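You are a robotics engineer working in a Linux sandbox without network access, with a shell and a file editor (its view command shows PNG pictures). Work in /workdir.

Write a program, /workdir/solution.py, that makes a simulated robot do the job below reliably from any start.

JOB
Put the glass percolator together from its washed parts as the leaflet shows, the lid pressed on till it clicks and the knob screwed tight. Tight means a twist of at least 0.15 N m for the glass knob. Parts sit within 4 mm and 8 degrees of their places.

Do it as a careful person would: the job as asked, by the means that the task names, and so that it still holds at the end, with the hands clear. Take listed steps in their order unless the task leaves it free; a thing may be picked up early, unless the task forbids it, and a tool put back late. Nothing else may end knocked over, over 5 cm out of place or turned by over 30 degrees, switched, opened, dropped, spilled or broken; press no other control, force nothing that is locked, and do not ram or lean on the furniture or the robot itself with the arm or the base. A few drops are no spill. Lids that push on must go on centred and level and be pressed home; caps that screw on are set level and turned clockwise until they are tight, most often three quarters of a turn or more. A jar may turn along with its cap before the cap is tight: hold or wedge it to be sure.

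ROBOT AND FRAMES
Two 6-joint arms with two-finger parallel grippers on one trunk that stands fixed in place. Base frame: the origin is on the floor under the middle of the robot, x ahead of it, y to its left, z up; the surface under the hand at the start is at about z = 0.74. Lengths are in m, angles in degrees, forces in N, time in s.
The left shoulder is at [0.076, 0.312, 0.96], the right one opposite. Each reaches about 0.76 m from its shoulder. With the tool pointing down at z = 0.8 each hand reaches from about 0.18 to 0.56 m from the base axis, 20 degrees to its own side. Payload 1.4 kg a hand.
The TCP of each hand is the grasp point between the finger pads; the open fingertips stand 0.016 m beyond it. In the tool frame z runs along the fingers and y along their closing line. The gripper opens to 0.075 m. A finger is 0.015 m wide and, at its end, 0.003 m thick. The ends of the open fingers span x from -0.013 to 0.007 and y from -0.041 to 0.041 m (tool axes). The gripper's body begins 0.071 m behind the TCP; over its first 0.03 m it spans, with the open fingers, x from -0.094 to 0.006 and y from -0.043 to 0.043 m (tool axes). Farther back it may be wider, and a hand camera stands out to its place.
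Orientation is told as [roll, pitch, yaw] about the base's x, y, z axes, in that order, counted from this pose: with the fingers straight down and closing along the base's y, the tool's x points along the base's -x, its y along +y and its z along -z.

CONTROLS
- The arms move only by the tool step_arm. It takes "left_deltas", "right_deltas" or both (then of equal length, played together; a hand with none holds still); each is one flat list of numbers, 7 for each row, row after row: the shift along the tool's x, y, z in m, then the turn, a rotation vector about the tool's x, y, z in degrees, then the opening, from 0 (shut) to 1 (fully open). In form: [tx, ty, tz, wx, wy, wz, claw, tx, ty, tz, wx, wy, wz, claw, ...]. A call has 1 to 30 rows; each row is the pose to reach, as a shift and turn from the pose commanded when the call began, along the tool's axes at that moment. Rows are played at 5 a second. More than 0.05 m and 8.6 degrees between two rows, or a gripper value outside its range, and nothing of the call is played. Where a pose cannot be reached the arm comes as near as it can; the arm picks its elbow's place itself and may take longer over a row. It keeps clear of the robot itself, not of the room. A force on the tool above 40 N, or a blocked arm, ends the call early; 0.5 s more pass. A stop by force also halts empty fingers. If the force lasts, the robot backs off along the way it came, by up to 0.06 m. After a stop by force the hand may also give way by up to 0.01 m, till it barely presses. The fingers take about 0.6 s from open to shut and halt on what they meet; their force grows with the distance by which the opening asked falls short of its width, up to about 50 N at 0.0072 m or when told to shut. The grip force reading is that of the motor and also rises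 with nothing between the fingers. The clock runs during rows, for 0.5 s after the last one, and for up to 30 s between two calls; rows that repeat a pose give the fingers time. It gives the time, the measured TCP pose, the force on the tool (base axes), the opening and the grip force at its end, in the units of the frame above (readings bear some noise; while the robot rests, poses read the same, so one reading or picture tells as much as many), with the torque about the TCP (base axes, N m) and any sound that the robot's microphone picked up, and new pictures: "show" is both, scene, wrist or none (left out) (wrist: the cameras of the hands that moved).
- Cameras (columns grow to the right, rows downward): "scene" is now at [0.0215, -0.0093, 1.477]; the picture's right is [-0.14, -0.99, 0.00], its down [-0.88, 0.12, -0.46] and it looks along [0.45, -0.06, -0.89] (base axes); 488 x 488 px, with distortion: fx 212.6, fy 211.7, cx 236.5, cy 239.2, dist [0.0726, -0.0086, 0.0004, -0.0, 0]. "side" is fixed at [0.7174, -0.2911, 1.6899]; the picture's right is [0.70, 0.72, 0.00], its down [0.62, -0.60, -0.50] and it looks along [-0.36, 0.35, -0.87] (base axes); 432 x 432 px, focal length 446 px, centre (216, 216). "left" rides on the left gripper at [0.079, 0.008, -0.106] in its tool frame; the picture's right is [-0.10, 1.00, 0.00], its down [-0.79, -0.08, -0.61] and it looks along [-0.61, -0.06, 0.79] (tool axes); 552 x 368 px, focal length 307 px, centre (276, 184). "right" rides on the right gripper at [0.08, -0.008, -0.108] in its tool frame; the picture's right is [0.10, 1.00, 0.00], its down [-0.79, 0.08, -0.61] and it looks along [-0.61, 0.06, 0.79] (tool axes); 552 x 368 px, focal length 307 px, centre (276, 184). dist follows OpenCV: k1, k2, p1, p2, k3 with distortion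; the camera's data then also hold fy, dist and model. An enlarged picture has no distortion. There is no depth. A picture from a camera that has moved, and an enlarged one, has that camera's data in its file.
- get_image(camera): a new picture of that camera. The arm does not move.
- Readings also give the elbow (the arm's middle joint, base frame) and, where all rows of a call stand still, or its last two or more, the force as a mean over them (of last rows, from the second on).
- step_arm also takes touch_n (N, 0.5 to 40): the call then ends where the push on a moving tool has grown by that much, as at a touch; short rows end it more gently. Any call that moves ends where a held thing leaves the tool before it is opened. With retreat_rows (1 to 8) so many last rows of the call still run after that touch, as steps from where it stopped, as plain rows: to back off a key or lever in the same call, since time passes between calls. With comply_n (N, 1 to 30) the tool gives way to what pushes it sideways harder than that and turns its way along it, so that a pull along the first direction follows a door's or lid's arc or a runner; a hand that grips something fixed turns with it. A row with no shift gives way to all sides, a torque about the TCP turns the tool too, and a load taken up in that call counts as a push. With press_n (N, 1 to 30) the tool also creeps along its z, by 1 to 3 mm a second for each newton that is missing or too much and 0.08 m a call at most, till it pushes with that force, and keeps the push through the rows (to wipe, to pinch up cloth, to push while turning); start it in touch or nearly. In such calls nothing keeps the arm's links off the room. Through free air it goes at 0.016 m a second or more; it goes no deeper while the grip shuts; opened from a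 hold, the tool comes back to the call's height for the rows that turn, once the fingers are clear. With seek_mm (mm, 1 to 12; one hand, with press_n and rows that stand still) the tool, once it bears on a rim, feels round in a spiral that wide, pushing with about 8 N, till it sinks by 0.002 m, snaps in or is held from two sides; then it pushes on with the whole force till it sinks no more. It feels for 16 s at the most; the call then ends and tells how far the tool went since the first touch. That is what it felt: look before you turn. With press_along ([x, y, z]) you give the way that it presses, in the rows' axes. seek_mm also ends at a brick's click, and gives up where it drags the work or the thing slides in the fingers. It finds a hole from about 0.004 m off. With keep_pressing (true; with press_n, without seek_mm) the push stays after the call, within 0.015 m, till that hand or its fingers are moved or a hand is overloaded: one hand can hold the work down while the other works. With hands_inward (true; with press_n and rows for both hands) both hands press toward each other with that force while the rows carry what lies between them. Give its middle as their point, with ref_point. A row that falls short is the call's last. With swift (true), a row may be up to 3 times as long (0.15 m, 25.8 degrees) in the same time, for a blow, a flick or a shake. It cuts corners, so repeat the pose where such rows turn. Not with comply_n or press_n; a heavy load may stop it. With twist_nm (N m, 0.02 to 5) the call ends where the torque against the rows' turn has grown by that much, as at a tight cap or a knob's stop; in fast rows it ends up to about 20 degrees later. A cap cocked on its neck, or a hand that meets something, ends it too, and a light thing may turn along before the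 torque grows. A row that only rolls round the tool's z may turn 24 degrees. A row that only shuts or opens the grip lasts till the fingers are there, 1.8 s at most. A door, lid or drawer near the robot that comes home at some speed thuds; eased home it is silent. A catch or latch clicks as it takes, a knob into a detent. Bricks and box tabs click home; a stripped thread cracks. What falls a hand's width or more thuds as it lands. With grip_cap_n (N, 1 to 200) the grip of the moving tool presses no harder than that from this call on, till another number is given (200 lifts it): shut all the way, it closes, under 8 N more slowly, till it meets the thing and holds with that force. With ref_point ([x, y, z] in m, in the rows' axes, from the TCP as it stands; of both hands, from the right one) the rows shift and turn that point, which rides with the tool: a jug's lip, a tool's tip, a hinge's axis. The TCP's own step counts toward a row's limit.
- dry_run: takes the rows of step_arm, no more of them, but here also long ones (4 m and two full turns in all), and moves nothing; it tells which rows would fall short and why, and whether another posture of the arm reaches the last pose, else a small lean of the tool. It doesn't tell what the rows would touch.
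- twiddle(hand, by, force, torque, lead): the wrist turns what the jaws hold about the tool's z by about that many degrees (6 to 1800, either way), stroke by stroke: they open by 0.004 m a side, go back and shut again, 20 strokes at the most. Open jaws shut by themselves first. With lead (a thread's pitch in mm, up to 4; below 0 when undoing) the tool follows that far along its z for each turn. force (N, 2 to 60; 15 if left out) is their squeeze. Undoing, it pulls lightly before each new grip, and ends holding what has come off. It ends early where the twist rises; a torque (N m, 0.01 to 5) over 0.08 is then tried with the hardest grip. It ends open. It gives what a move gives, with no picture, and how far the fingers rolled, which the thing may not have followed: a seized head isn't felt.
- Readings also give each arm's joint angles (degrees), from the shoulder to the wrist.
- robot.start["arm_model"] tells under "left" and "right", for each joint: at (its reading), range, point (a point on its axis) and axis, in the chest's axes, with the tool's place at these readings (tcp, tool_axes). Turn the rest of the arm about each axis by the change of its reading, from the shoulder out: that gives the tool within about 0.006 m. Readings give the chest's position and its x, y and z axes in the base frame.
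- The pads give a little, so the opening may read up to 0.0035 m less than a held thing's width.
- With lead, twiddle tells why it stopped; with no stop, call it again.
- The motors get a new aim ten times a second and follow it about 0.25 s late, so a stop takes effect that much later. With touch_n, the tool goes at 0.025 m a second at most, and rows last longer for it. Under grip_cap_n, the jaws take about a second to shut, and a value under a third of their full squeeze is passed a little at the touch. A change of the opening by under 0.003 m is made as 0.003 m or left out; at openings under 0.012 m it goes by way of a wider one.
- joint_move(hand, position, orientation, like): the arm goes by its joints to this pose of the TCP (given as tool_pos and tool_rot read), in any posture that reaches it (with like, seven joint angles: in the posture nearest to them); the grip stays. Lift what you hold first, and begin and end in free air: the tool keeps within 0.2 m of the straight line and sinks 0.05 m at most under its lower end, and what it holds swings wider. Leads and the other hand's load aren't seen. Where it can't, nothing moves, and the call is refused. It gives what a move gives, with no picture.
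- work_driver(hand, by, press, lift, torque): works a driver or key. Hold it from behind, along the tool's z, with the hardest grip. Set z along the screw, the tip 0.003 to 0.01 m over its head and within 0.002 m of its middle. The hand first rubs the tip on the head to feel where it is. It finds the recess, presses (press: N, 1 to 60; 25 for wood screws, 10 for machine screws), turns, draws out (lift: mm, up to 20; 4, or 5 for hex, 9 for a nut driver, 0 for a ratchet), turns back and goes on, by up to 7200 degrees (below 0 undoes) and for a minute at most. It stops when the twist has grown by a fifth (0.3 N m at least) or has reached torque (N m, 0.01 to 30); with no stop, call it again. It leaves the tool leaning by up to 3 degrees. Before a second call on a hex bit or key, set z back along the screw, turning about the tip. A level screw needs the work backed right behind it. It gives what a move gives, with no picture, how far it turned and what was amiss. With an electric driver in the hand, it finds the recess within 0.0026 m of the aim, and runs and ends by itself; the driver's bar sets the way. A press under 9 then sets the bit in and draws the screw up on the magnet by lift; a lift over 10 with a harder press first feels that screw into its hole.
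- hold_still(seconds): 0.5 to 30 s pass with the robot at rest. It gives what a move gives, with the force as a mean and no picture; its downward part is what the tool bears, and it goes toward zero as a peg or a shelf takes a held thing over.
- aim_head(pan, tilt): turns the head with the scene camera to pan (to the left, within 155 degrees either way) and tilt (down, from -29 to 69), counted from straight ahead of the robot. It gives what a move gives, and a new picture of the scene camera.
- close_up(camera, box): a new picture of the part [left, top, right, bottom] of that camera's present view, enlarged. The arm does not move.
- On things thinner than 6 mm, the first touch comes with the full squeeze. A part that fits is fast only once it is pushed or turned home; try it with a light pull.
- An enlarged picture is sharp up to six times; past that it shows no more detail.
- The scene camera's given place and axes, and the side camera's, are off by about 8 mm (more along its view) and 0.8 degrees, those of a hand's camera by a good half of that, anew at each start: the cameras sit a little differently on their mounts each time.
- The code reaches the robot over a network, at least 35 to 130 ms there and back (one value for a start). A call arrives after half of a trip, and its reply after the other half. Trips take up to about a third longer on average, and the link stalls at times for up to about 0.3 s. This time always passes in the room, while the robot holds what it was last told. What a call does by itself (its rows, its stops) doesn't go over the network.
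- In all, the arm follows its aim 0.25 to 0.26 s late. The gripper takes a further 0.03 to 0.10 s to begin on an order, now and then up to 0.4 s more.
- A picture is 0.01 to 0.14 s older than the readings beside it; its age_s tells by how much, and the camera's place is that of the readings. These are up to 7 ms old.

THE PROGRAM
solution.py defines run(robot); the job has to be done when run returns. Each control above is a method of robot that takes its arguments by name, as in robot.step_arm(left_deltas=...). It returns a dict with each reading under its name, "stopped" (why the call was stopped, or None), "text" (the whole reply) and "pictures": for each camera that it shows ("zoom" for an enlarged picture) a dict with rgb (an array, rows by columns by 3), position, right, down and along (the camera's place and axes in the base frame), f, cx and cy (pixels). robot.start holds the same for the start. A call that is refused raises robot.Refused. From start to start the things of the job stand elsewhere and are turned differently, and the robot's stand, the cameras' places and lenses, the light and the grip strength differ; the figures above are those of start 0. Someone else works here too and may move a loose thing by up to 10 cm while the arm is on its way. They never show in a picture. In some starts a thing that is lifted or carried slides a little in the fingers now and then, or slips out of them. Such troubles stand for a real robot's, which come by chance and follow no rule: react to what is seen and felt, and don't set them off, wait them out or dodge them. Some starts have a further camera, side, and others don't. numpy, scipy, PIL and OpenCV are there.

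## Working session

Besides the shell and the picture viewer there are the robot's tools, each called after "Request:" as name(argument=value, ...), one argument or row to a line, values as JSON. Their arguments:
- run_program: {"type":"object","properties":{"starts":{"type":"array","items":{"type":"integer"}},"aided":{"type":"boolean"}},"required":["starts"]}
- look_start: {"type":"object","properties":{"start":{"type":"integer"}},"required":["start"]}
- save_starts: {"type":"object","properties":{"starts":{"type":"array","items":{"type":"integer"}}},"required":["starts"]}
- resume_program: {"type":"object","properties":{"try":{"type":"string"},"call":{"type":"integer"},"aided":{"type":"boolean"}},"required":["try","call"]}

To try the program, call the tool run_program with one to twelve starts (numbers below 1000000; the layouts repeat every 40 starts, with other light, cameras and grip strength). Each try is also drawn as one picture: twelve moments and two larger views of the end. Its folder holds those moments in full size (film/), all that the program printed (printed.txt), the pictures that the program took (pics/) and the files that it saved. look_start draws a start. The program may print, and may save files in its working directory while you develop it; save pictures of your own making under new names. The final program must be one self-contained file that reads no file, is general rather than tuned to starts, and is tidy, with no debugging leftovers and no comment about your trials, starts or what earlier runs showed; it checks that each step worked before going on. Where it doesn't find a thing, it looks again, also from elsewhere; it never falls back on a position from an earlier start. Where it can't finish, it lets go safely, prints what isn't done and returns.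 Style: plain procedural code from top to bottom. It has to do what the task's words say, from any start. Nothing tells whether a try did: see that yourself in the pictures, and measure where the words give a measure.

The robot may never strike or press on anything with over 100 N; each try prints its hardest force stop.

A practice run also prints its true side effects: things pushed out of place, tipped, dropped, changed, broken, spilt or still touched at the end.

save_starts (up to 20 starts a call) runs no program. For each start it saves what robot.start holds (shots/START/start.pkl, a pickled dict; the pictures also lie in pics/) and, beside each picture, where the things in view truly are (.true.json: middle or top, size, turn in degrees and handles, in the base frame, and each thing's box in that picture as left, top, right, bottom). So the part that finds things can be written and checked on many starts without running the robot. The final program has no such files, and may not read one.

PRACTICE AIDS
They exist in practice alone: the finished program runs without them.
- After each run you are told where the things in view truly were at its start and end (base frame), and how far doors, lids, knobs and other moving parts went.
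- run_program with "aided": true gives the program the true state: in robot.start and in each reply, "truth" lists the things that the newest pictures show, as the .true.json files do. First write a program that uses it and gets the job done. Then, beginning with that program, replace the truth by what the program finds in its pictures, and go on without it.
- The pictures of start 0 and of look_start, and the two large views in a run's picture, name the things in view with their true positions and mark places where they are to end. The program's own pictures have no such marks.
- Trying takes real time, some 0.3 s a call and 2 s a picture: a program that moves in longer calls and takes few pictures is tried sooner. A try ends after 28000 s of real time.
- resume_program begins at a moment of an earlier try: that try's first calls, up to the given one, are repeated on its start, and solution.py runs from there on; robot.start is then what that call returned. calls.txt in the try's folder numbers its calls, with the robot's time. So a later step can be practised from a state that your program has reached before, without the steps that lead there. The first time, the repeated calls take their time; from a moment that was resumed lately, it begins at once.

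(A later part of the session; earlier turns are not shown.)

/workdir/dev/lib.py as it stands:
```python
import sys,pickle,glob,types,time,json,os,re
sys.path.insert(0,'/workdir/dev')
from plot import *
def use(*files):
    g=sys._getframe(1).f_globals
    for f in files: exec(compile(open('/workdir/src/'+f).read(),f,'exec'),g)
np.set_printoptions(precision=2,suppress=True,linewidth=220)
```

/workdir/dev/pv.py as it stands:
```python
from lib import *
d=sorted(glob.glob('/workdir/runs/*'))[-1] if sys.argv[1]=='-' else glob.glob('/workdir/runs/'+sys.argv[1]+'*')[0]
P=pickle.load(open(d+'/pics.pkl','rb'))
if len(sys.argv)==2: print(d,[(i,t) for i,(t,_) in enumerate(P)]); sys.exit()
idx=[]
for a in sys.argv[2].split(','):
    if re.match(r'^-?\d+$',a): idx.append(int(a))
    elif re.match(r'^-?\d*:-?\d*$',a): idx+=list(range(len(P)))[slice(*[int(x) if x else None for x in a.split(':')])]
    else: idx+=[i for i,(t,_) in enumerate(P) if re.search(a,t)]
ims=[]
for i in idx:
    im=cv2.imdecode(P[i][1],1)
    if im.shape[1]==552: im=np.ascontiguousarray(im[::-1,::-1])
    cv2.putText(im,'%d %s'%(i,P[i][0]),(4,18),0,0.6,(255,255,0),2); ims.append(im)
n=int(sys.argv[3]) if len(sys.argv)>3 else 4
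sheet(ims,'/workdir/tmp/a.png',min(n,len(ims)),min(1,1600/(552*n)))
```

View /workdir/tmp/a.png

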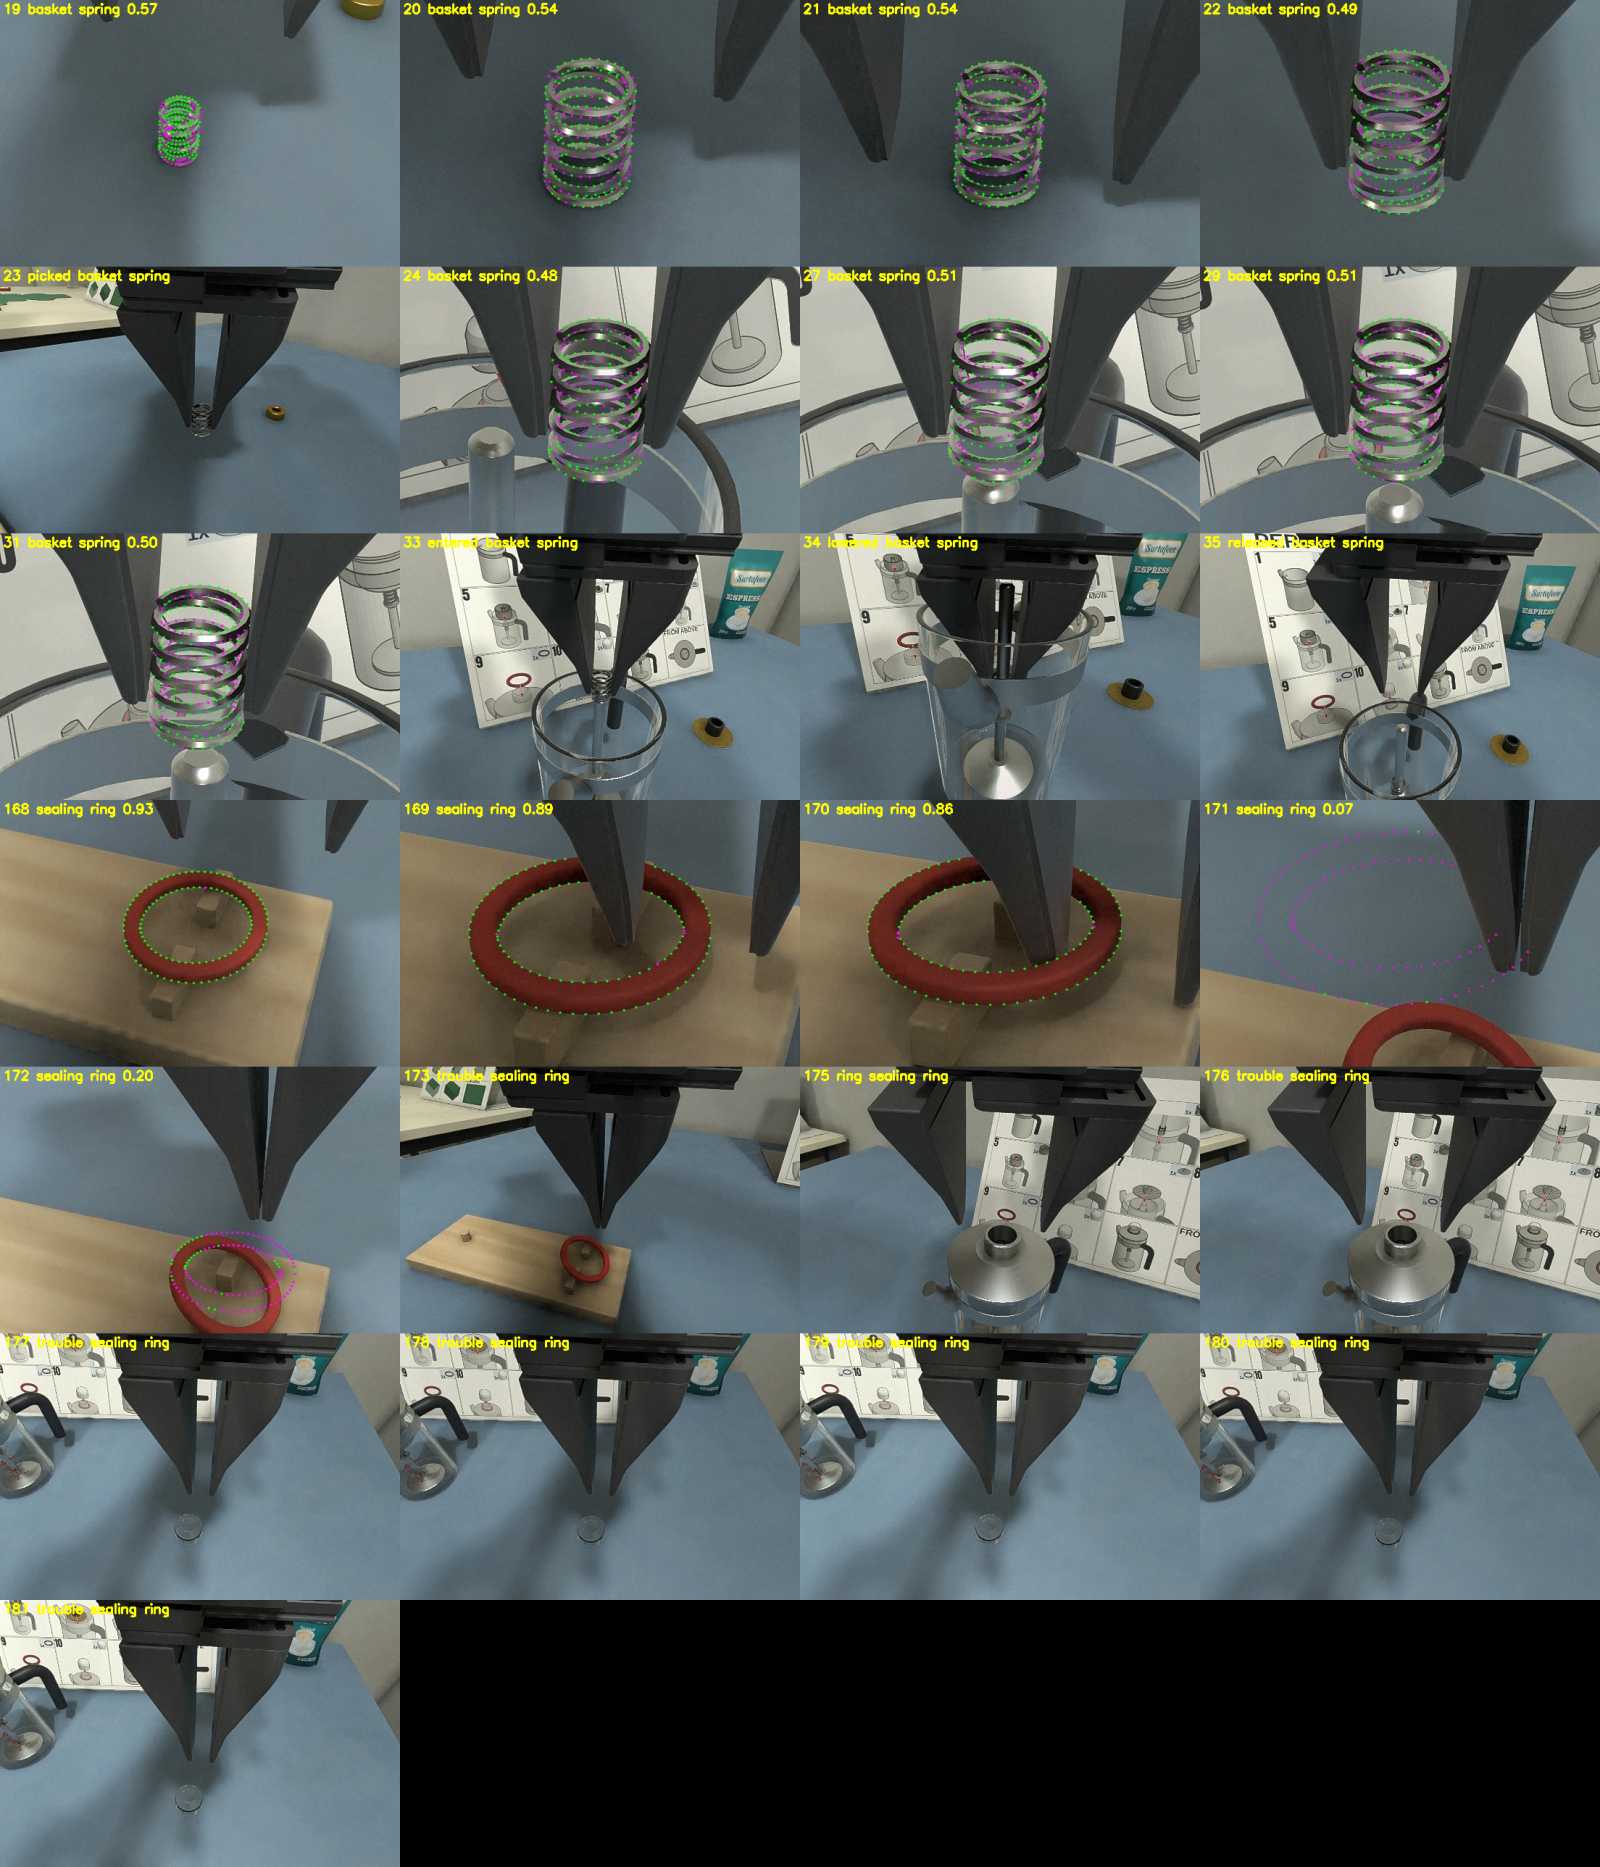

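```bash
cd /workdir; sed -n '520,548p' runs/034_start12/calls.txt | tr '\n' ';'; echo; sed -n '/route lid/,/nowhere/p' runs/034_start22/log.txt | grep -v "hand view\|stacked\| line " | cut -c1-200 | grep -v "look percol\|look pot lid"; python3 dev/pv.py 034_start22 'sealing' 4;  head -c 1500 runs/034_start22/pics/$(ls runs/034_start22/pics | tail -1)| head -5; ls runs/034_start22/pics | tail -4
```

```text
520 666.1 s close_up;521 671.6 s step_arm;522 671.6 s close_up;523 673.7 s step_arm;524 673.8 s close_up;525 675.5 s step_arm;526 676.7 s step_arm;527 677.8 s step_arm;528 679.1 s step_arm;529 680.3 s step_arm;530 681.4 s step_arm;531 682.6 s step_arm;532 683.7 s step_arm;533 684.9 s step_arm;534 686.1 s step_arm;535 687.2 s step_arm;536 688.4 s step_arm;537 689.6 s step_arm;538 690.7 s step_arm;539 691.9 s step_arm;540 692.0 s close_up;541 693.3 s step_arm;542 694.4 s step_arm;543 695.6 s step_arm;544 697.4 s step_arm;545 699.1 s step_arm;546 699.2 s close_up;547 699.4 s close_up;548 700.1 s get_image;
  391 route lid cost=2.1 left=0.0 yaw=80.57 pitch=-22.0 goal=0.0
  !! 398 None ["right hand out of reach, approached as far as the arm can: row 6 (row 6: the arm would meet the robot's body; short by 0.009 m and 1.0 degrees)"]
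PRINT 398 pot lid: the right arm stopped: out of reach
  399 trouble lid  true-pot [-218.8  -363.22] z 0 tilt 0 F [ 1. -0.  1.]
survey {'pot': [-0.0, -6.0, 0.0], 'lid': [-2.0, -3.0, 0.0], 'ring': [1.0, -3.0, 0.0], 'knob': [-2.0, -4.0, 0.0]}
  413 route lid cost=3.21 left=0.0 yaw=80.57 pitch=-22.0 goal=0.0
  !! 418 None ["right hand out of reach, approached as far as the arm can: row 5 (row 5: the arm would meet the robot's body; short by 0.008 m and 1.0 degrees)"]
PRINT 418 pot lid: the right arm stopped: out of reach
  419 trouble lid  true-pot [-218.8  -363.22] z 0 tilt 0 F [ 2. -1.  0.]
survey {'pot': [-0.0, -6.0, 0.0], 'lid': [-2.0, -3.0, 0.0], 'ring': [1.0, -3.0, 0.0], 'knob': [-2.0, -4.0, 0.0]}
  433 route lid cost=3.64 left=0.0 yaw=-39.42 pitch=10.0 goal=[ 0.34 -0.3   0.74  0.04 10.  ]
  457 picked lid grasp=[-5.32  0.07 33.99] open=28.9 pitch=10.09 roll=0.06 true-pot [-176.8  -365.22] z 44 tilt 1 | bel [-179.15 -363.68   44.21] F [-0. -1. -1.]
  460 down lid  true-pot [ -93.8  -291.22] z 0 tilt 0 | bel [ -95.49 -289.32    0.15] F [1. 1. 2.]
  462 route lid cost=0.01 left=0.0 yaw=0.1 pitch=-22.0 goal=0.0
  475 picked lid grasp=[ 7.56 -0.04 34.29] open=28.9 pitch=-21.79 roll=0.11 true-pot [ -92.8  -291.22] z 46 tilt 0 | bel [ -93.27 -290.2    45.65] F [ 1.  0. -1.]
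  493 entered lid ok=1.0 true-pot [ 0.2  -1.22] z 140 tilt 1 | bel [ -0.43  -0.05 141.51] F [ 0.  0. -0.]
  495 lowered lid  true-pot [ 0.2  -1.22] z 126 tilt 0 | bel [ -0.08   0.58 126.33] F [2. 1. 2.]
  !! 499 None ['heard: snap']
  501 pressed lid force=17.0 true-pot [ 1.2  -0.22] z 125 tilt 0 | bel [ -0.06   0.04 124.91] F [-2. -1.  2.]
  504 released lid  true-pot [ 1.2  -0.22] z 125 tilt 0 F [ 1. -0.  0.]
STATE 505 sealing ring
  505 route ring cost=4.9 left=0.0 yaw=11.27 pitch=20.0 goal=[ 0.25  0.    0.74 72.67 20.  ]
   look sealing ring s0.90 d [-0.19 -0.33  1.94] tilt [ 0.1 -0.4]
   look sealing ring s0.91 d [-1.54  0.7   0.08] tilt [0.43 0.48]
   look sealing ring s0.89 d [0.76 0.15 0.06] tilt [-0.05 -2.17]
PRINT 518 sealing ring: the sealing ring is not in the fingers
  519 trouble ring  true-pot [-244.8    97.78] z 10 tilt 23 | bel [-196.75  111.73   63.73] F [-1. -1. -0.]
survey {'pot': [0.0, -5.0, 0.0], 'knob': [-3.0, -4.0, 0.0]}
  538 ring ring flat=0.06 caught=0.19 height=152.8 true-pot [-244.8    97.78] z 10 tilt 23 F [-2.  1. -1.]
PRINT 538 sealing ring: the ring is not on the lid
  539 trouble ring  true-pot [-244.8    97.78] z 10 tilt 23 F [-2.  1. -1.]
survey {'pot': [0.0, -5.0, 0.0], 'knob': [-3.0, -4.0, 0.0]}
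PRINT 586 sealing ring: the sealing ring is nowhere to be seen
�PNG

IHDR(pZ�IDATx^T�Y�$I,W�<�7���cDX����b�����w[TEE37����o��?߾���?����?���~����������_?~ޗ�緿�����]������������]x|�����v��o�����~��ϟ����?����������?��ѻ����{�k��?-M�ɟ�w�]y���ϟ���k�>��=��M������Wfp���F|c���ß?��t��ː�9w{�9�������Ƿ���̾�|�?������D�cǈ�J�^n�|�����÷H�:c��.Cv`��%��9��'H��{�b|u{�����"�*bZf0��I�.�{J��?�����Z��0}�(N'L�ۏ�?���P)�~�œ�2����RY������t�njfp�P�i�F�_č.�j��P�ɏ>���ʷ����s���G-ߘ����W^{Zh���Z��'	�����q�=E�x���o�F���{�fHw�A'矈A�~E�GQ�zE7���!a�E�'�S���m��QЍ��~�~^�ךJ�~O4��ϟ�`퀘Tڸ�,��D�Y5�� ��p�.Eb\�LL/VG���v"����Ӫ�Lb�Ĺs���~���&�}]�g?�G���޸�(���h���I?w��k���u�ff�?΅߅���SP�~���N�/�v��~��I8S�/��nmj��)���_�5�SC�+�\�?1b
1�-��)z�	����s��9��mI�T�ۡ&�Â���r�ʨĻ,�����i�U�����k4u�۩�)O�#����><���"�"c�c�u$���XbS����کy�a����-�Y�?�0�`�#~w�@�t�9`���IC�*F��)oD��;{������҇s�#�+.�H$�K�:S	2���q���P�#���S|�=T�K
J��(�J~\�F!i=��q�.<�&J��a������F�k��3������s4m']�oz"�.f�|�f5�|4�9h2�����X
872_zoom.json
872_zoom.png
873_zoom.json
873_zoom.png
```

View /workdir/tmp/a.png

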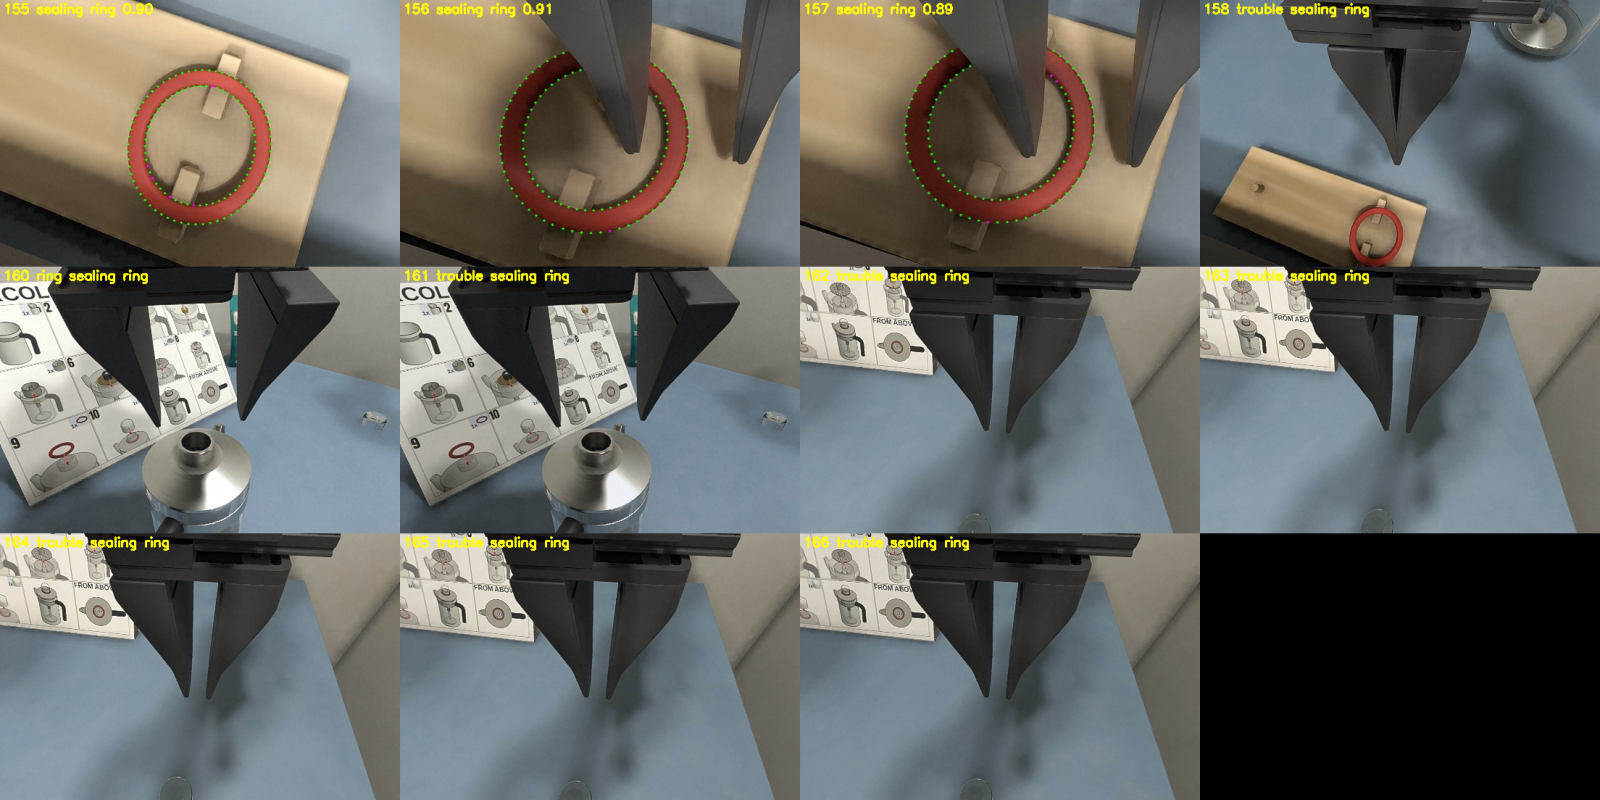

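```bash
cd /workdir; for d in runs/0[012]*; do if [ -f $d/solution.py ]; then echo $d $(grep -o "RING: *([0-9.]*, *-\?[0-9.]*, *[0-9]*)" $d/solution.py | head -2 | tr '\n' ' '); fi; done | awk 'NF>1' | uniq -f1; grep -h "ring" runs/034_start{8,15,0}/log.txt | grep -v "spring\|look\|survey" | cut -c1-200; grep -l -i "ring" runs/00*/printed.txt | head
```

```text
runs/014_start3 RING: (0.013, 0.004, 10) RING: (0.040, -0.004, 3)
runs/018_start3 RING: (0.013, 0.004, 10) RING: (0.0398, -0.003, 20)
runs/024_start3 RING: (0.013, 0.004, 10) RING: (0.0045, -0.003, 12)
STATE 481 sealing ring
  481 route ring cost=0.37 left=0.0 yaw=22.75 pitch=-22.0 goal=0.0
  496 picked ring grasp=[ 2.76 17.25 15.88] open=2.9 pitch=-20.36 roll=-0.82 true-pot [-53.1  272.42] z 62 tilt 3 | bel [-52.44 270.4   64.55] F [ 1.  1. -1.]
  503 line ring step=[ 0.04  1.19 -0.15] miss=0.67 q=[ 17.57   9.51 106.33  40.12  95.81  -5.1 ]
  507 line ring step=[ 0.04  1.2  -0.01] miss=0.29 q=[ 17.62   9.47 106.32  39.93  95.79  -5.1 ]
  510 entered ring ok=1.0 true-pot [ 1.9  -0.58] z 158 tilt 4 | bel [ -0.22  -0.23 160.39] F [-0. -0. -1.]
  511 lowered ring  true-pot [ 1.9  -0.58] z 158 tilt 4 | bel [ -0.22  -0.23 160.39] F [-0. -0. -1.]
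  514 released ring  true-pot [ 0.9  -0.58] z 143 tilt 15 F [-1.  0. -0.]
  517 ring ring flat=0.06 caught=0.5 height=152.77 true-pot [ 0.9  -0.58] z 143 tilt 15 F [-1.  0. -0.]
  529 ring ring flat=0.72 caught=0.25 height=143.33 true-pot [-0.1  -1.58] z 143 tilt 0 F [-1. -1. -0.]
STATE 366 sealing ring
  366 route ring cost=0.48 left=0.0 yaw=10.94 pitch=-22.0 goal=0.0
  382 picked ring grasp=[ 2.83 17.34 14.83] open=3.0 pitch=-21.48 roll=-4.44 true-pot [-108.17  219.61] z 55 tilt 4 | bel [-108.41  218.89   56.7 ] F [ 1.  3. -1.]
  389 line ring step=[ 0.17  0.74 -0.31] miss=1.33 q=[31.18 39.12 65.09 55.48 97.41 -1.3 ]
  395 line ring step=[-0.14  0.74 -0.08] miss=1.07 q=[31.33 39.07 65.16 55.17 97.32 -1.31]
  399 line ring step=[0.05 0.75 0.01] miss=0.38 q=[31.17 39.   65.2  55.1  97.31 -1.3 ]
  404 entered ring ok=1.0 true-pot [-0.17 -0.39] z 154 tilt 5 | bel [ -0.5    0.38 155.94] F [-1. -0. -1.]
  405 lowered ring  true-pot [-0.17 -0.39] z 154 tilt 5 | bel [ -0.5    0.38 155.94] F [-1. -0. -1.]
  408 released ring  true-pot [ 0.83 -0.39] z 143 tilt 0 F [-1. -1. -0.]
  411 ring ring flat=0.76 caught=0.28 height=143.3 true-pot [ 0.83 -0.39] z 143 tilt 0 F [-1. -1. -0.]
STATE 434 sealing ring
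  434 route ring cost=0.15 left=1.0 yaw=-20.82 pitch=-22.0 goal=0.0
  449 picked ring grasp=[-0.92 16.83 14.66] open=5.1 pitch=-21.65 roll=-0.04 true-pot [-45.45 258.85] z 67 tilt 1 | bel [-44.54 256.42  65.13] F [0. 0. 1.]
  456 line ring step=[-0.29  1.01 -0.26] miss=2.2 q=[41.85 28.04 82.37 47.1  88.58 -1.7 ]
  462 line ring step=[-0.13  1.02  0.03] miss=0.95 q=[41.52 28.01 82.38 46.77 88.59 -1.6 ]
  465 line ring step=[-0.01  1.01  0.02] miss=0.08 q=[41.42 28.02 82.37 46.76 88.59 -1.7 ]
  469 entered ring ok=1.0 true-pot [ 1.55 -1.15] z 158 tilt 4 | bel [ -0.77  -0.65 159.63] F [-1.  1. -0.]
  470 lowered ring  true-pot [ 1.55 -1.15] z 158 tilt 4 | bel [ -0.77  -0.65 159.63] F [-1.  1. -0.]
  473 released ring  true-pot [ 1.55 -1.15] z 144 tilt 21 F [ 1. -2.  0.]
  476 ring ring flat=0.11 caught=0.77 height=151.35 true-pot [ 1.55 -1.15] z 144 tilt 21 F [ 1. -2.  0.]
  486 ring ring flat=0.11 caught=0.22 height=149.32 true-pot [ 1.55 -1.15] z 142 tilt 22 F [ 1. -2.  0.]
PRINT 486 sealing ring: the ring is not on the lid
  487 trouble ring  true-pot [ 1.55 -1.15] z 142 tilt 22 F [ 1. -2.  0.]
  504 ring ring flat=0.12 caught=0.79 height=151.48 true-pot [ 1.55 -1.15] z 142 tilt 22 F [ 0. -2. -0.]
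  512 ring ring flat=0.67 caught=0.26 height=143.24 true-pot [ 1.55 -0.15] z 143 tilt 0 F [2. 0. 1.]
runs/002_start0/printed.txt
runs/005_start4/printed.txt
runs/006_start4/printed.txt
```

```bash
cd /workdir; python3 dev/pv.py 034_start0 'sealing|^ring' 4
```

```text
(no output)
```

View /workdir/tmp/a.png

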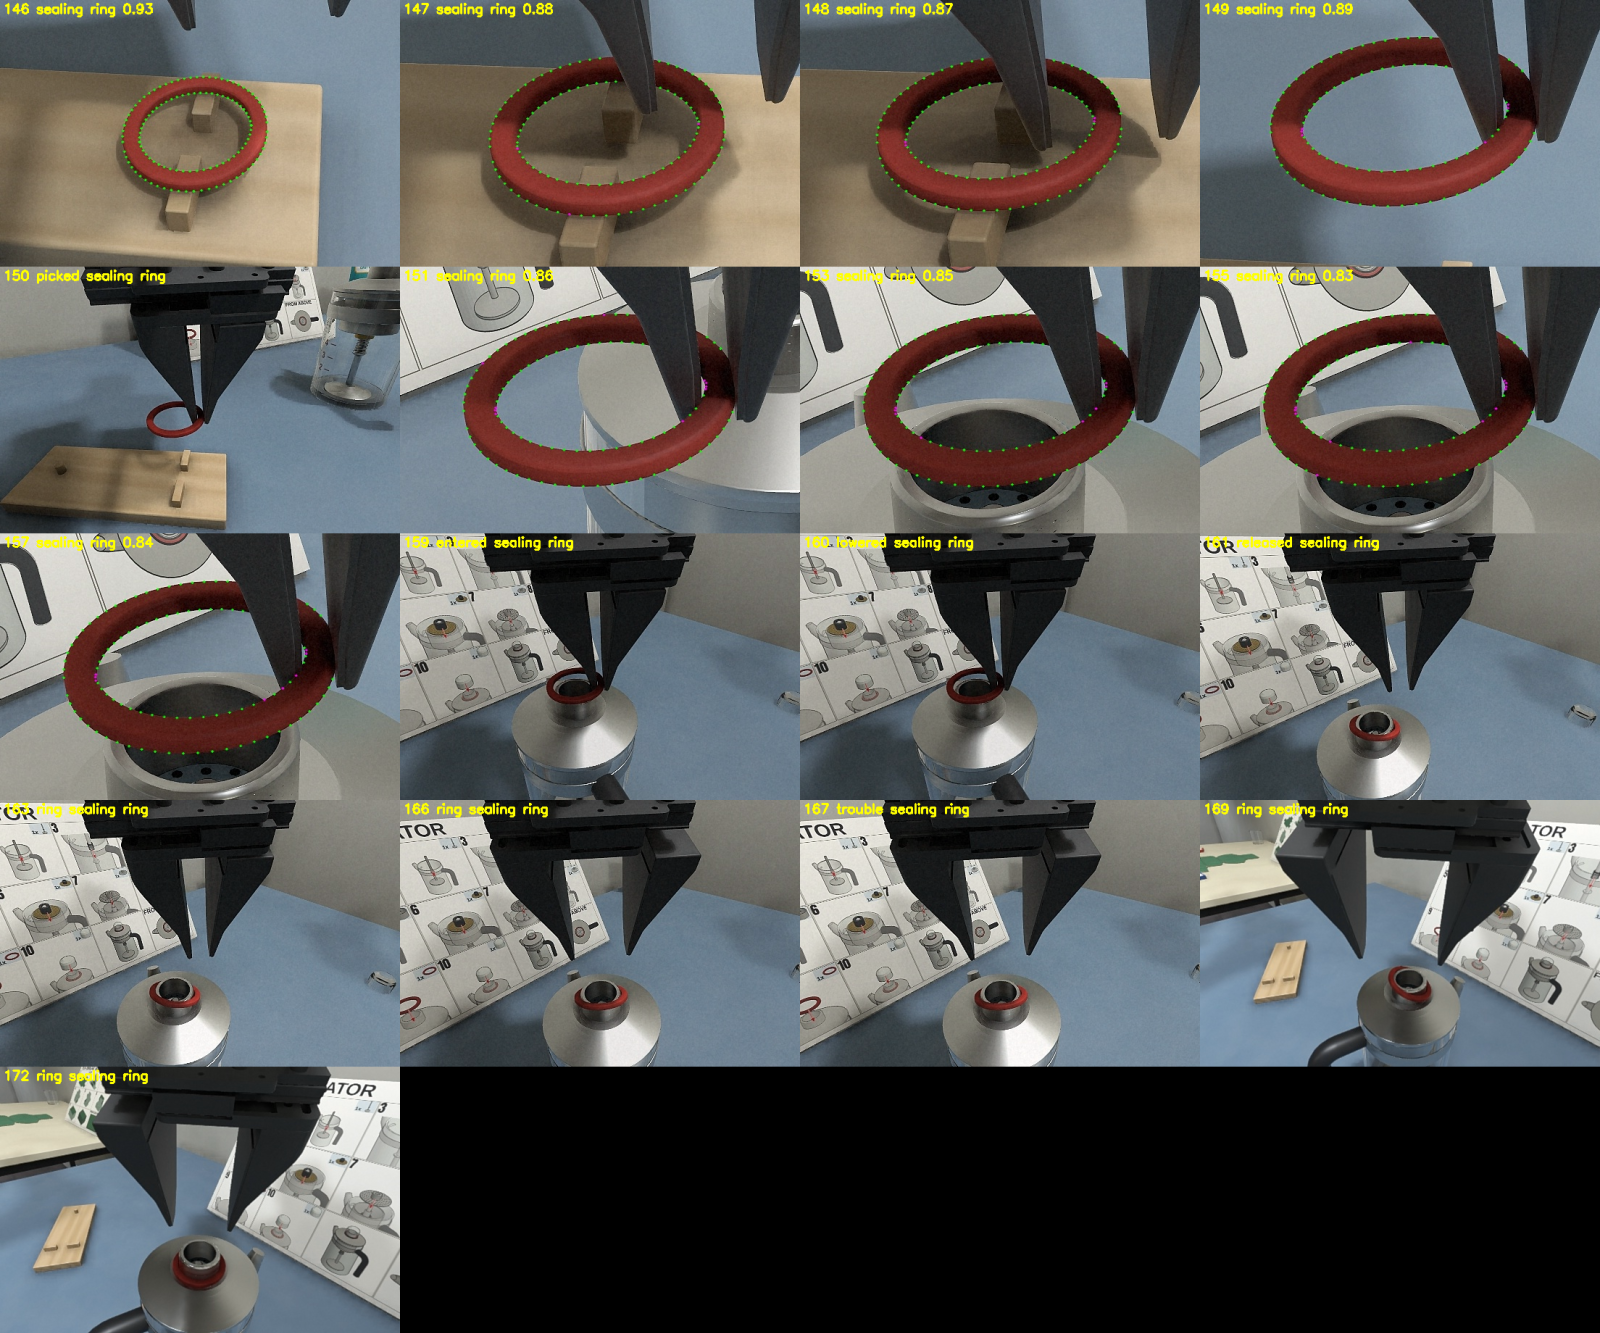

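```bash
cd /workdir; for d in runs/01[4-9]* runs/02[0-8]*; do echo "== $d"; grep -h -i "ring" $d/log.txt $d/printed.txt 2>/dev/null | grep -v "spring\|survey\|STATE\|DONE\| line " | cut -c1-170 | head -7; done | head -90
```

```text
== runs/014_start3
== runs/015_start3
== runs/016_start3
sealing ring left cost 0.6 pitch -22 yaw 21 -55
   look sealing ring s0.92 d [ 1.17 -0.03 -0.08] tilt [-0.1  -0.19]
   look sealing ring s0.89 d [ 0.24 -0.05 -0.39] tilt [-0.17 -0.14]
   look sealing ring s0.88 d [-0.25 -1.39 -0.1 ] tilt [-0.15 -0.07]
TROUBLE the sealing ring is not in the fingers
== runs/017_start3
== runs/018_start3
During handling of the above exception, another exception occurred:
== runs/019_start3
== runs/020_start3
== runs/021_start3
== runs/022_start3
sealing ring left cost 0.6 pitch -22 yaw 21 -55
   look sealing ring s0.93 d [0.87 0.7  0.1 ] tilt [ 0.03 -0.23]
   look sealing ring s0.89 d [ 0.75  0.1  -0.67] tilt [-0.01 -0.14]
   look sealing ring s0.87 d [-0.44 -1.28  0.11] tilt [ 0.01 -0.07]
   look sealing ring s0.08 d [-3.46 -4.98  7.31] tilt [0.49 0.65]
   look sealing ring s0.72 d [ -8.5   -3.33 -13.77] tilt [4.51 2.4 ]
   look sealing ring s0.05 d [-1.33  0.13  3.65] tilt [0.88 1.03]
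== runs/023_start3
sealing ring left cost 0.6 pitch -22 yaw 21 -55
   look sealing ring s0.93 d [ 0.82 -0.27  0.03] tilt [ 0.06 -0.12]
   look sealing ring s0.90 d [ 0.79  0.6  -0.46] tilt [-0.04 -0.06]
   look sealing ring s0.87 d [-0.47 -0.39 -0.02] tilt [-0.02 -0.14]
== runs/024_start3
sealing ring left cost 0.5 pitch -22 yaw 21 -55
   look sealing ring s0.94 d [1.01 0.8  0.1 ] tilt [ 0.07 -0.15]
   look sealing ring s0.90 d [ 0.57 -0.29 -0.31] tilt [-0.04 -0.  ]
   look sealing ring s0.88 d [-0.12 -0.76  0.12] tilt [-0.09 -0.1 ]
   look sealing ring s0.89 d [3.09 0.74 1.22] tilt [ 0.13 -4.9 ]
   look sealing ring s0.90 d [ 0.01 -0.07 -0.12] tilt [8.1  6.14]
   look sealing ring s0.90 d [-0.06  0.08  0.04] tilt [8.49 5.36]
== runs/025_start3
== runs/026_start3
== runs/027_start3
== runs/028_start3
```

```bash
cd /workdir; cat runs/022_start3/log.txt runs/023_start3/log.txt | cut -c1-170 | head -60; diff runs/022_start3/solution.py runs/023_start3/solution.py | head -60; python3 dev/pv.py 023_start3 ':' 5
```

```text
STATE 242 pot lid
pot lid right cost 0.0 pitch -22 yaw -6 36
   look pot lid s0.73 d [2.1  0.25 1.7 ] tilt [-0.12 -0.07]
   look pot lid s0.76 d [ 0.37  0.15 -0.24] tilt [-0.07 -0.04]
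   look pot lid s0.77 d [-0.   -0.02  0.32] tilt [-0.05  0.03]
   look pot lid s0.69 d [-0.07  0.03  0.16] tilt [ 0.76 -0.13]
  grasp [ 9.61 -0.01 35.01] open 29.0
   look pot lid s0.64 d [ 0.02 -0.    0.  ] tilt [0.63 0.45]
   look percolator pot s0.60 d [-0.35  0.11  0.05] tilt [-0.01 -0.21]
   look pot lid s0.68 d [-0.01  0.01 -0.04] tilt [ 0.05 -0.14]
   look percolator pot s0.63 d [-0.07  0.51 -0.11] tilt [-0.16 -0.12]
  line step=[ 0.02  1.35 -0.36] miss=[0.14 1.55] q=[ 35.46   7.2  108.67  43.67  90.27  -1.69]
   look pot lid s0.68 d [-0.01 -0.01  0.03] tilt [-0.24 -0.41]
   look percolator pot s0.60 d [ 0.73 -0.88 -0.2 ] tilt [-0.07 -0.05]
  line step=[-0.22  1.42 -0.02] miss=[1.62 0.09] q=[ 35.47   7.18 108.68  43.29  90.21  -1.7 ]
   look pot lid s0.67 d [-0.01 -0.    0.01] tilt [-0.25 -0.42]
   look percolator pot s0.61 d [ 0.22 -0.18 -0.04] tilt [-0.03 -0.09]
  line step=[-0.07  1.45 -0.03] miss=[0.55 0.12] q=[ 35.28   7.17 108.67  43.29  90.21  -1.7 ]
  entered ok=1.0 true-pot [-2.28 -0.32] z 137 tilt 2 | bel [ -1.8   -0.43 139.55] F [-1.  0. -1.]
  lowered  true-pot [-0.28  0.68] z 128 tilt 0 | bel [ -0.08   1.06 129.02] F [ 0.  1. -1.]
  !! 275 None ['heard: snap']
  pressed force=17.0 true-pot [-0.1   0.78] z 125 tilt 0 | bel [ -0.52   0.72 125.16] F [-0. -1. -0.]
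  released  true-pot [-0.1   0.78] z 125 tilt 0 F [ 0. -0.  0.]
   look pot lid s0.66 d [-0.96  0.82  0.21] tilt [0.06 0.23]
STATE 281 sealing ring
sealing ring left cost 0.6 pitch -22 yaw 21 -55
   look sealing ring s0.93 d [0.87 0.7  0.1 ] tilt [ 0.03 -0.23]
   look sealing ring s0.89 d [ 0.75  0.1  -0.67] tilt [-0.01 -0.14]
   look sealing ring s0.87 d [-0.44 -1.28  0.11] tilt [ 0.01 -0.07]
   look sealing ring s0.08 d [-3.46 -4.98  7.31] tilt [0.49 0.65]
   look sealing ring s0.72 d [ -8.5   -3.33 -13.77] tilt [4.51 2.4 ]
  grasp [13.91 -0.04 22.2 ] open 36.4
   look sealing ring s0.05 d [-1.33  0.13  3.65] tilt [0.88 1.03]
   look sealing ring s0.05 d [ 3.03 -9.68 -4.53] tilt [ 0.75 -0.46]
left err [ 0.01  0.43  0.16  2.33  0.19 -0.98  0.32 -1.06  7.8  -1.41 -5.76] kick [0.8  1.72 1.   1.77 1.15 0.92 0.62 1.85 1.   1.84 1.15 0.92]
right err [-0.06  0.3  -0.09 -1.28 -1.13  1.37 -0.03 -0.67 -7.73 -3.93 -2.6 ] kick [0.63 1.77 1.   1.22 1.15 0.92 0.68 1.6  1.   1.28 1.15 0.92]
STATE 281 sealing ring
sealing ring left cost 0.6 pitch -22 yaw 21 -55
   look sealing ring s0.93 d [ 0.82 -0.27  0.03] tilt [ 0.06 -0.12]
   look sealing ring s0.90 d [ 0.79  0.6  -0.46] tilt [-0.04 -0.06]
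   look sealing ring s0.87 d [-0.47 -0.39 -0.02] tilt [-0.02 -0.14]
STATE 293 ring
left err [ 0.01  0.43  0.16  2.33  0.22 -0.93  0.32 -1.06  7.77 -1.3  -5.71] kick [0.76 1.89 1.   1.53 1.15 0.92 0.62 1.85 1.   1.84 1.15 0.92]
right err [-0.06  0.3  -0.09 -1.28 -1.13  1.37 -0.03 -0.67 -7.73 -3.93 -2.6 ] kick [0.63 1.77 1.   1.22 1.15 0.92 0.68 1.6  1.   1.28 1.15 0.92]
1163c1163,1173
< RESUME=('019',242)
---
> RESUME=('022',281)
> _sg=set_gap
> def set_gap(arm,gap,**kw):
>     if gap!=RING_GAP: return _sg(arm,gap,**kw)
>     save('ring'); home=tool_pose(arm); h=arm['hand']
>     def show(tag):
>         z=W['robot'].close_up(camera=h,box=[186,130,366,250])['pictures']['zoom']['rgb']; PICS.append((tag+' %.1f %.1fN'%(arm['opening']*1000,arm['reply'][h+'_finger_force']),z)); print(PICS[-1][0])
>     PICS.clear()
>     for g,cap in ((0.0372,20),(0.035,20),(0.033,20),(0.030,20),(0,1),(0.033,1)):
>         _sg(arm,g,grip_cap_n=cap); send(arm,[arm['aim']]*5); show('g%.0f cap%d'%(g*1000,cap)); rise(arm,0.012,pace=0.3); show('up'); reach(arm,home,pace=0.3); _sg(arm,0.05); send(arm,[arm['aim']]*5)
>     raise Trouble('stop')
```

View /workdir/tmp/a.png

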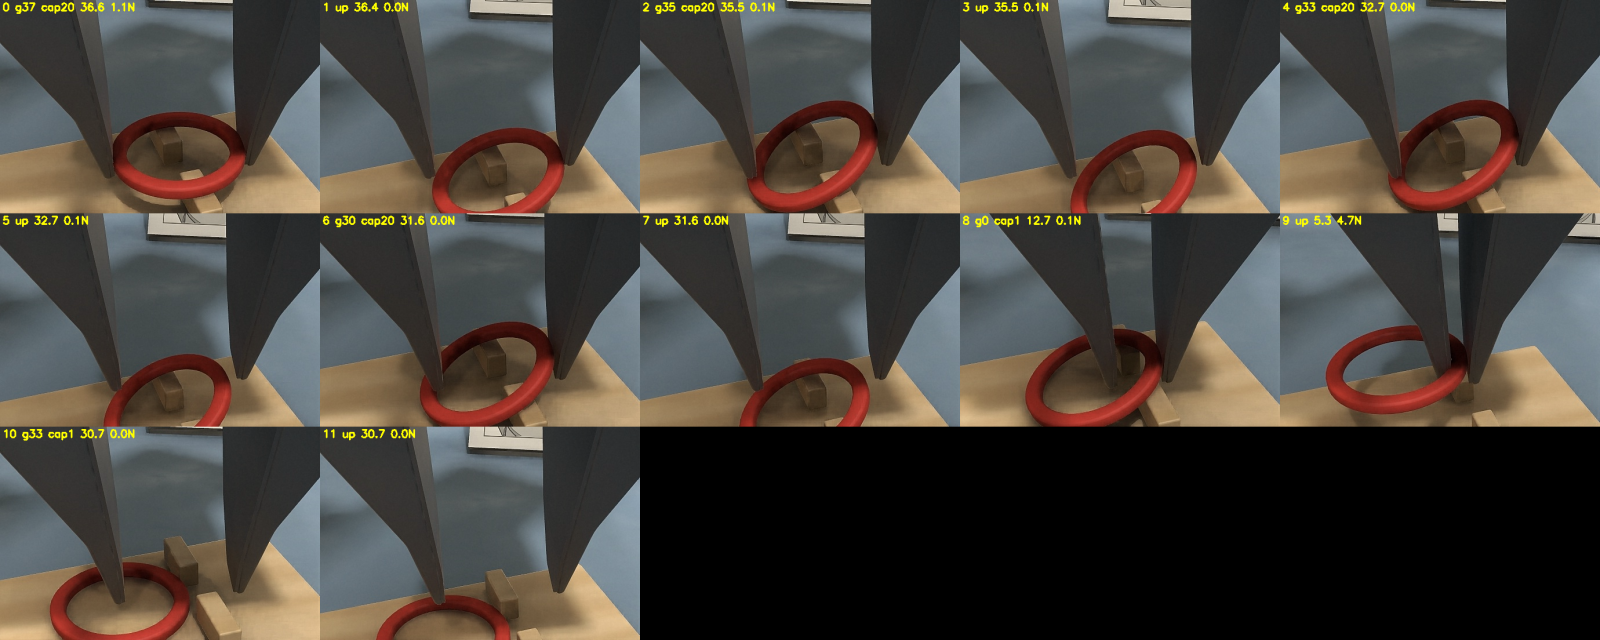

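```bash
cd /workdir; sed -n '/route knob/,$p' runs/034_start15/log.txt | grep -v "survey\| line " | cut -c1-190 | head -70
```

```text
  411 route knob cost=1.69 left=0.0 yaw=82.0 pitch=-22.0 goal=0.0
   look glass knob s0.56 d [-2.21  2.4  -1.09] tilt [0.01 0.35]
   look glass knob s0.60 d [-0.2   0.26 -0.4 ] tilt [0.26 0.62]
   look glass knob s0.56 d [0.17 0.17 0.04] tilt [0.7  0.63]
   look glass knob s0.60 d [-0.02 -0.08  0.14] tilt [-0.32  0.02]
  423 picked knob grasp=[ 1.97 -0.   20.65] open=36.6 pitch=-22.45 roll=-0.08 true-pot [-222.17   -8.39] z 48 tilt 1 | bel [-221.71   -7.74   44.87] F [ 0. -1. -1.] yaws [-53.0, 89.0, 116.0]
   look glass knob s0.60 d [-0.06 -0.01  0.07] tilt [-0.59 -0.12]
   look pot lid s0.33 d [-13.39 -22.59   7.81] tilt [0.96 4.63]
   look pot lid s0.25 d [ -1.16 -32.63  18.76] tilt [3.46 3.12]
PRINT 427 glass knob: the pot is not where it was
  428 trouble knob  true-pot [-56.17 -70.39] z 183 tilt 0 | bel [-54.4  -70.09 181.89] F [-2.  0. -1.] yaws [-105.0, 89.0, 116.0]
   look glass knob s0.61 d [ 0.03  0.03 -0.04] tilt [0.07 0.02]
   look pot lid s0.33 d [-5.94 -9.95 -1.92] tilt [-2.14  2.77]
   look pot lid s0.36 d [ -8.31 -12.21   3.44] tilt [-5.27  2.04]
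PRINT 445 glass knob: the pot is not where it was
  446 trouble knob  true-pot [-54.17 -70.39] z 180 tilt 0 | bel [-52.16 -67.86 181.68] F [ 0.  1. -0.] yaws [-105.0, 89.0, 116.0]
  461 down knob  true-pot [-146.17 -426.39] z 0 tilt 0 | bel [-140.42 -426.63    0.39] F [-2.  1.  4.] yaws [-168.0, 89.0, 116.0]
  463 route knob cost=0.01 left=0.0 yaw=-32.62 pitch=-22.0 goal=0.0
   look glass knob s0.66 d [0.09 0.72 1.06] tilt [-0.43  0.07]
   look glass knob s0.63 d [0.09 0.21 0.23] tilt [-0.13 -0.31]
   look glass knob s0.63 d [-0.08 -0.52  0.  ] tilt [-0.17 -0.34]
   look glass knob s0.63 d [ 0.09 -0.03  0.02] tilt [ 0.04 -0.43]
  475 picked knob grasp=[ 2.85  0.06 20.48] open=36.6 pitch=-22.42 roll=-0.25 true-pot [-146.17 -426.39] z 46 tilt 0 | bel [-141.3  -426.44   46.99] F [ 1. -1. -0.] yaws [-168.0, 89.0, 116.0
   look glass knob s0.63 d [ 0.24  0.12 -0.2 ] tilt [-0.21 -0.19]
   look pot lid s0.34 d [ -7.89 -11.61   0.51] tilt [-3.58  3.15]
   look pot lid s0.33 d [-13.12 -21.15   6.15] tilt [4.6  0.99]
PRINT 479 glass knob: the pot is not where it was
  480 trouble knob  true-pot [-55.17 -72.39] z 180 tilt 0 | bel [-53.92 -69.86 181.09] F [-0. -0. -1.] yaws [-105.0, 89.0, 116.0]
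   look glass knob s0.63 d [-0.04  0.01  0.03] tilt [ 0.07 -0.05]
   look pot lid s0.32 d [ -8.42 -13.92   1.35] tilt [-2.1   3.69]
   look pot lid s0.36 d [-6.6  -9.99  0.65] tilt [-4.    2.95]
PRINT 497 glass knob: the pot is not where it was
  498 trouble knob  true-pot [-54.17 -70.39] z 180 tilt 0 | bel [-52.67 -68.96 181.29] F [-1. -1. -1.] yaws [-105.0, 89.0, 116.0]
  513 down knob  true-pot [-147.17 -426.39] z 0 tilt 0 | bel [-141.28 -426.13   -0.11] F [-1.  2.  3.] yaws [-168.0, 89.0, 116.0]
  515 route knob cost=0.01 left=0.0 yaw=-32.62 pitch=-22.0 goal=0.0
   look glass knob s0.65 d [-0.38 -0.16  0.68] tilt [-0.31 -0.11]
   look glass knob s0.65 d [-0.18  0.21  0.19] tilt [-0.05 -0.34]
   look glass knob s0.64 d [ 0.48  0.59 -0.23] tilt [-0.02 -0.25]
   look glass knob s0.63 d [ 0.06 -0.03 -0.07] tilt [ 0.07 -0.45]
  527 picked knob grasp=[ 2.7   0.06 19.96] open=36.6 pitch=-22.39 roll=-0.24 true-pot [-146.17 -426.39] z 46 tilt 0 | bel [-140.59 -425.52   46.29] F [ 0. -1. -0.] yaws [-168.0, 89.0, 116.0
   look glass knob s0.62 d [ 0.18  0.09 -0.13] tilt [-0.46 -0.25]
   look pot lid s0.33 d [ -8.63 -13.3    3.18] tilt [-4.83  2.81]
   look pot lid s0.30 d [-10.5  -40.24  25.14] tilt [2.   2.85]
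PRINT 531 glass knob: the pot is not where it was
  532 trouble knob  true-pot [-53.17 -70.39] z 180 tilt 0 | bel [-51.87 -69.27 181.43] F [-1. -0. -1.] yaws [-105.0, 89.0, 116.0]
   look glass knob s0.63 d [ 0.02  0.01 -0.02] tilt [0.55 0.08]
   look pot lid s0.58 d [ 1.62 -0.04  1.26] tilt [ 0.29 -0.05]
   look glass knob s0.57 d [ 0.19  0.19 -0.12] tilt [0.19 0.09]
   look pot lid s0.59 d [-0.72  1.47  0.82] tilt [ 0.06 -0.03]
   look glass knob s0.58 d [ 0.05  0.03 -0.03] tilt [0.16 0.03]
   look pot lid s0.61 d [ 0.5  -0.73  0.4 ] tilt [-0.04 -0.06]
   look glass knob s0.56 d [-0.01 -0.    0.02] tilt [0.11 0.07]
   look pot lid s0.60 d [-0.13  0.49  0.03] tilt [-0.01 -0.08]
  565 entered knob ok=1.0 true-pot [ 0.83 -0.39] z 153 tilt 0 | bel [ -0.09   0.23 151.85] F [-1.  0.  1.] yaws [-105.0, 89.0, 116.0]
  566 lowered knob  true-pot [ 0.83 -0.39] z 153 tilt 0 | bel [ -0.09   0.23 151.85] F [-1.  0.  1.] yaws [-105.0, 89.0, 116.0]
  569 released knob  true-pot [ 0.83 -0.39] z 153 tilt 0 F [-2. -1. -2.] yaws [-105.0, 89.0, 116.0]
   look pot lid s0.70 d [-0.91 -0.05  0.16] tilt [0.08 0.07]
  570 stroke knob left=0.0 pitch=-16.0 first=90.41 last=-29.59
   look pot lid s0.72 d [ 0.11 -0.55 -0.65] tilt [0.2  0.15]
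   look pot lid s0.74 d [-0.39 -0.42  0.98] tilt [0.15 0.26]
  592 twist knob by=12.0 torque=0.08 extra=0.01 force=16.0 true-pot [ 0.83 -0.39] z 152 tilt 0 F [-6. -4. 14.] yaws [137.0, 89.0, 116.0]
   look pot lid s0.77 d [ 0.28  0.25 -0.34] tilt [0.16 0.31]
  612 twist knob by=12.0 torque=0.06 extra=-0.01 force=16.0 true-pot [-0.17 -0.39] z 151 tilt 0 F [-5. -4. 15.] yaws [18.0, 89.0, 116.0]
   look pot lid s0.75 d [-0.1   0.58  0.04] tilt [0.18 0.27]
  632 twist knob by=12.0 torque=0.1 extra=0.04 force=16.0 true-pot [-0.17 -0.39] z 151 tilt 0 F [-6. -4. 15.] yaws [-100.0, 89.0, 116.0]
   look pot lid s0.73 d [ 0.66 -0.61 -0.02] tilt [0.13 0.31]
  654 twist knob by=12.0 torque=0.06 extra=-0.0 force=16.0 true-pot [-0.17 -0.39] z 150 tilt 0 F [-3. -2. 16.] yaws [140.0, 89.0, 116.0]
   look pot lid s0.75 d [-0.71  0.58 -0.04] tilt [0.29 0.31]
  692 twist knob by=12.0 torque=0.07 extra=-0.0 force=16.0 true-pot [ 1.01 -1.31] z 149 tilt 0 F [-4. -2. 16.] yaws [21.0, 89.0, 115.0]
   look pot lid s0.74 d [-0.76 -1.1   0.18] tilt [0.13 0.25]
```

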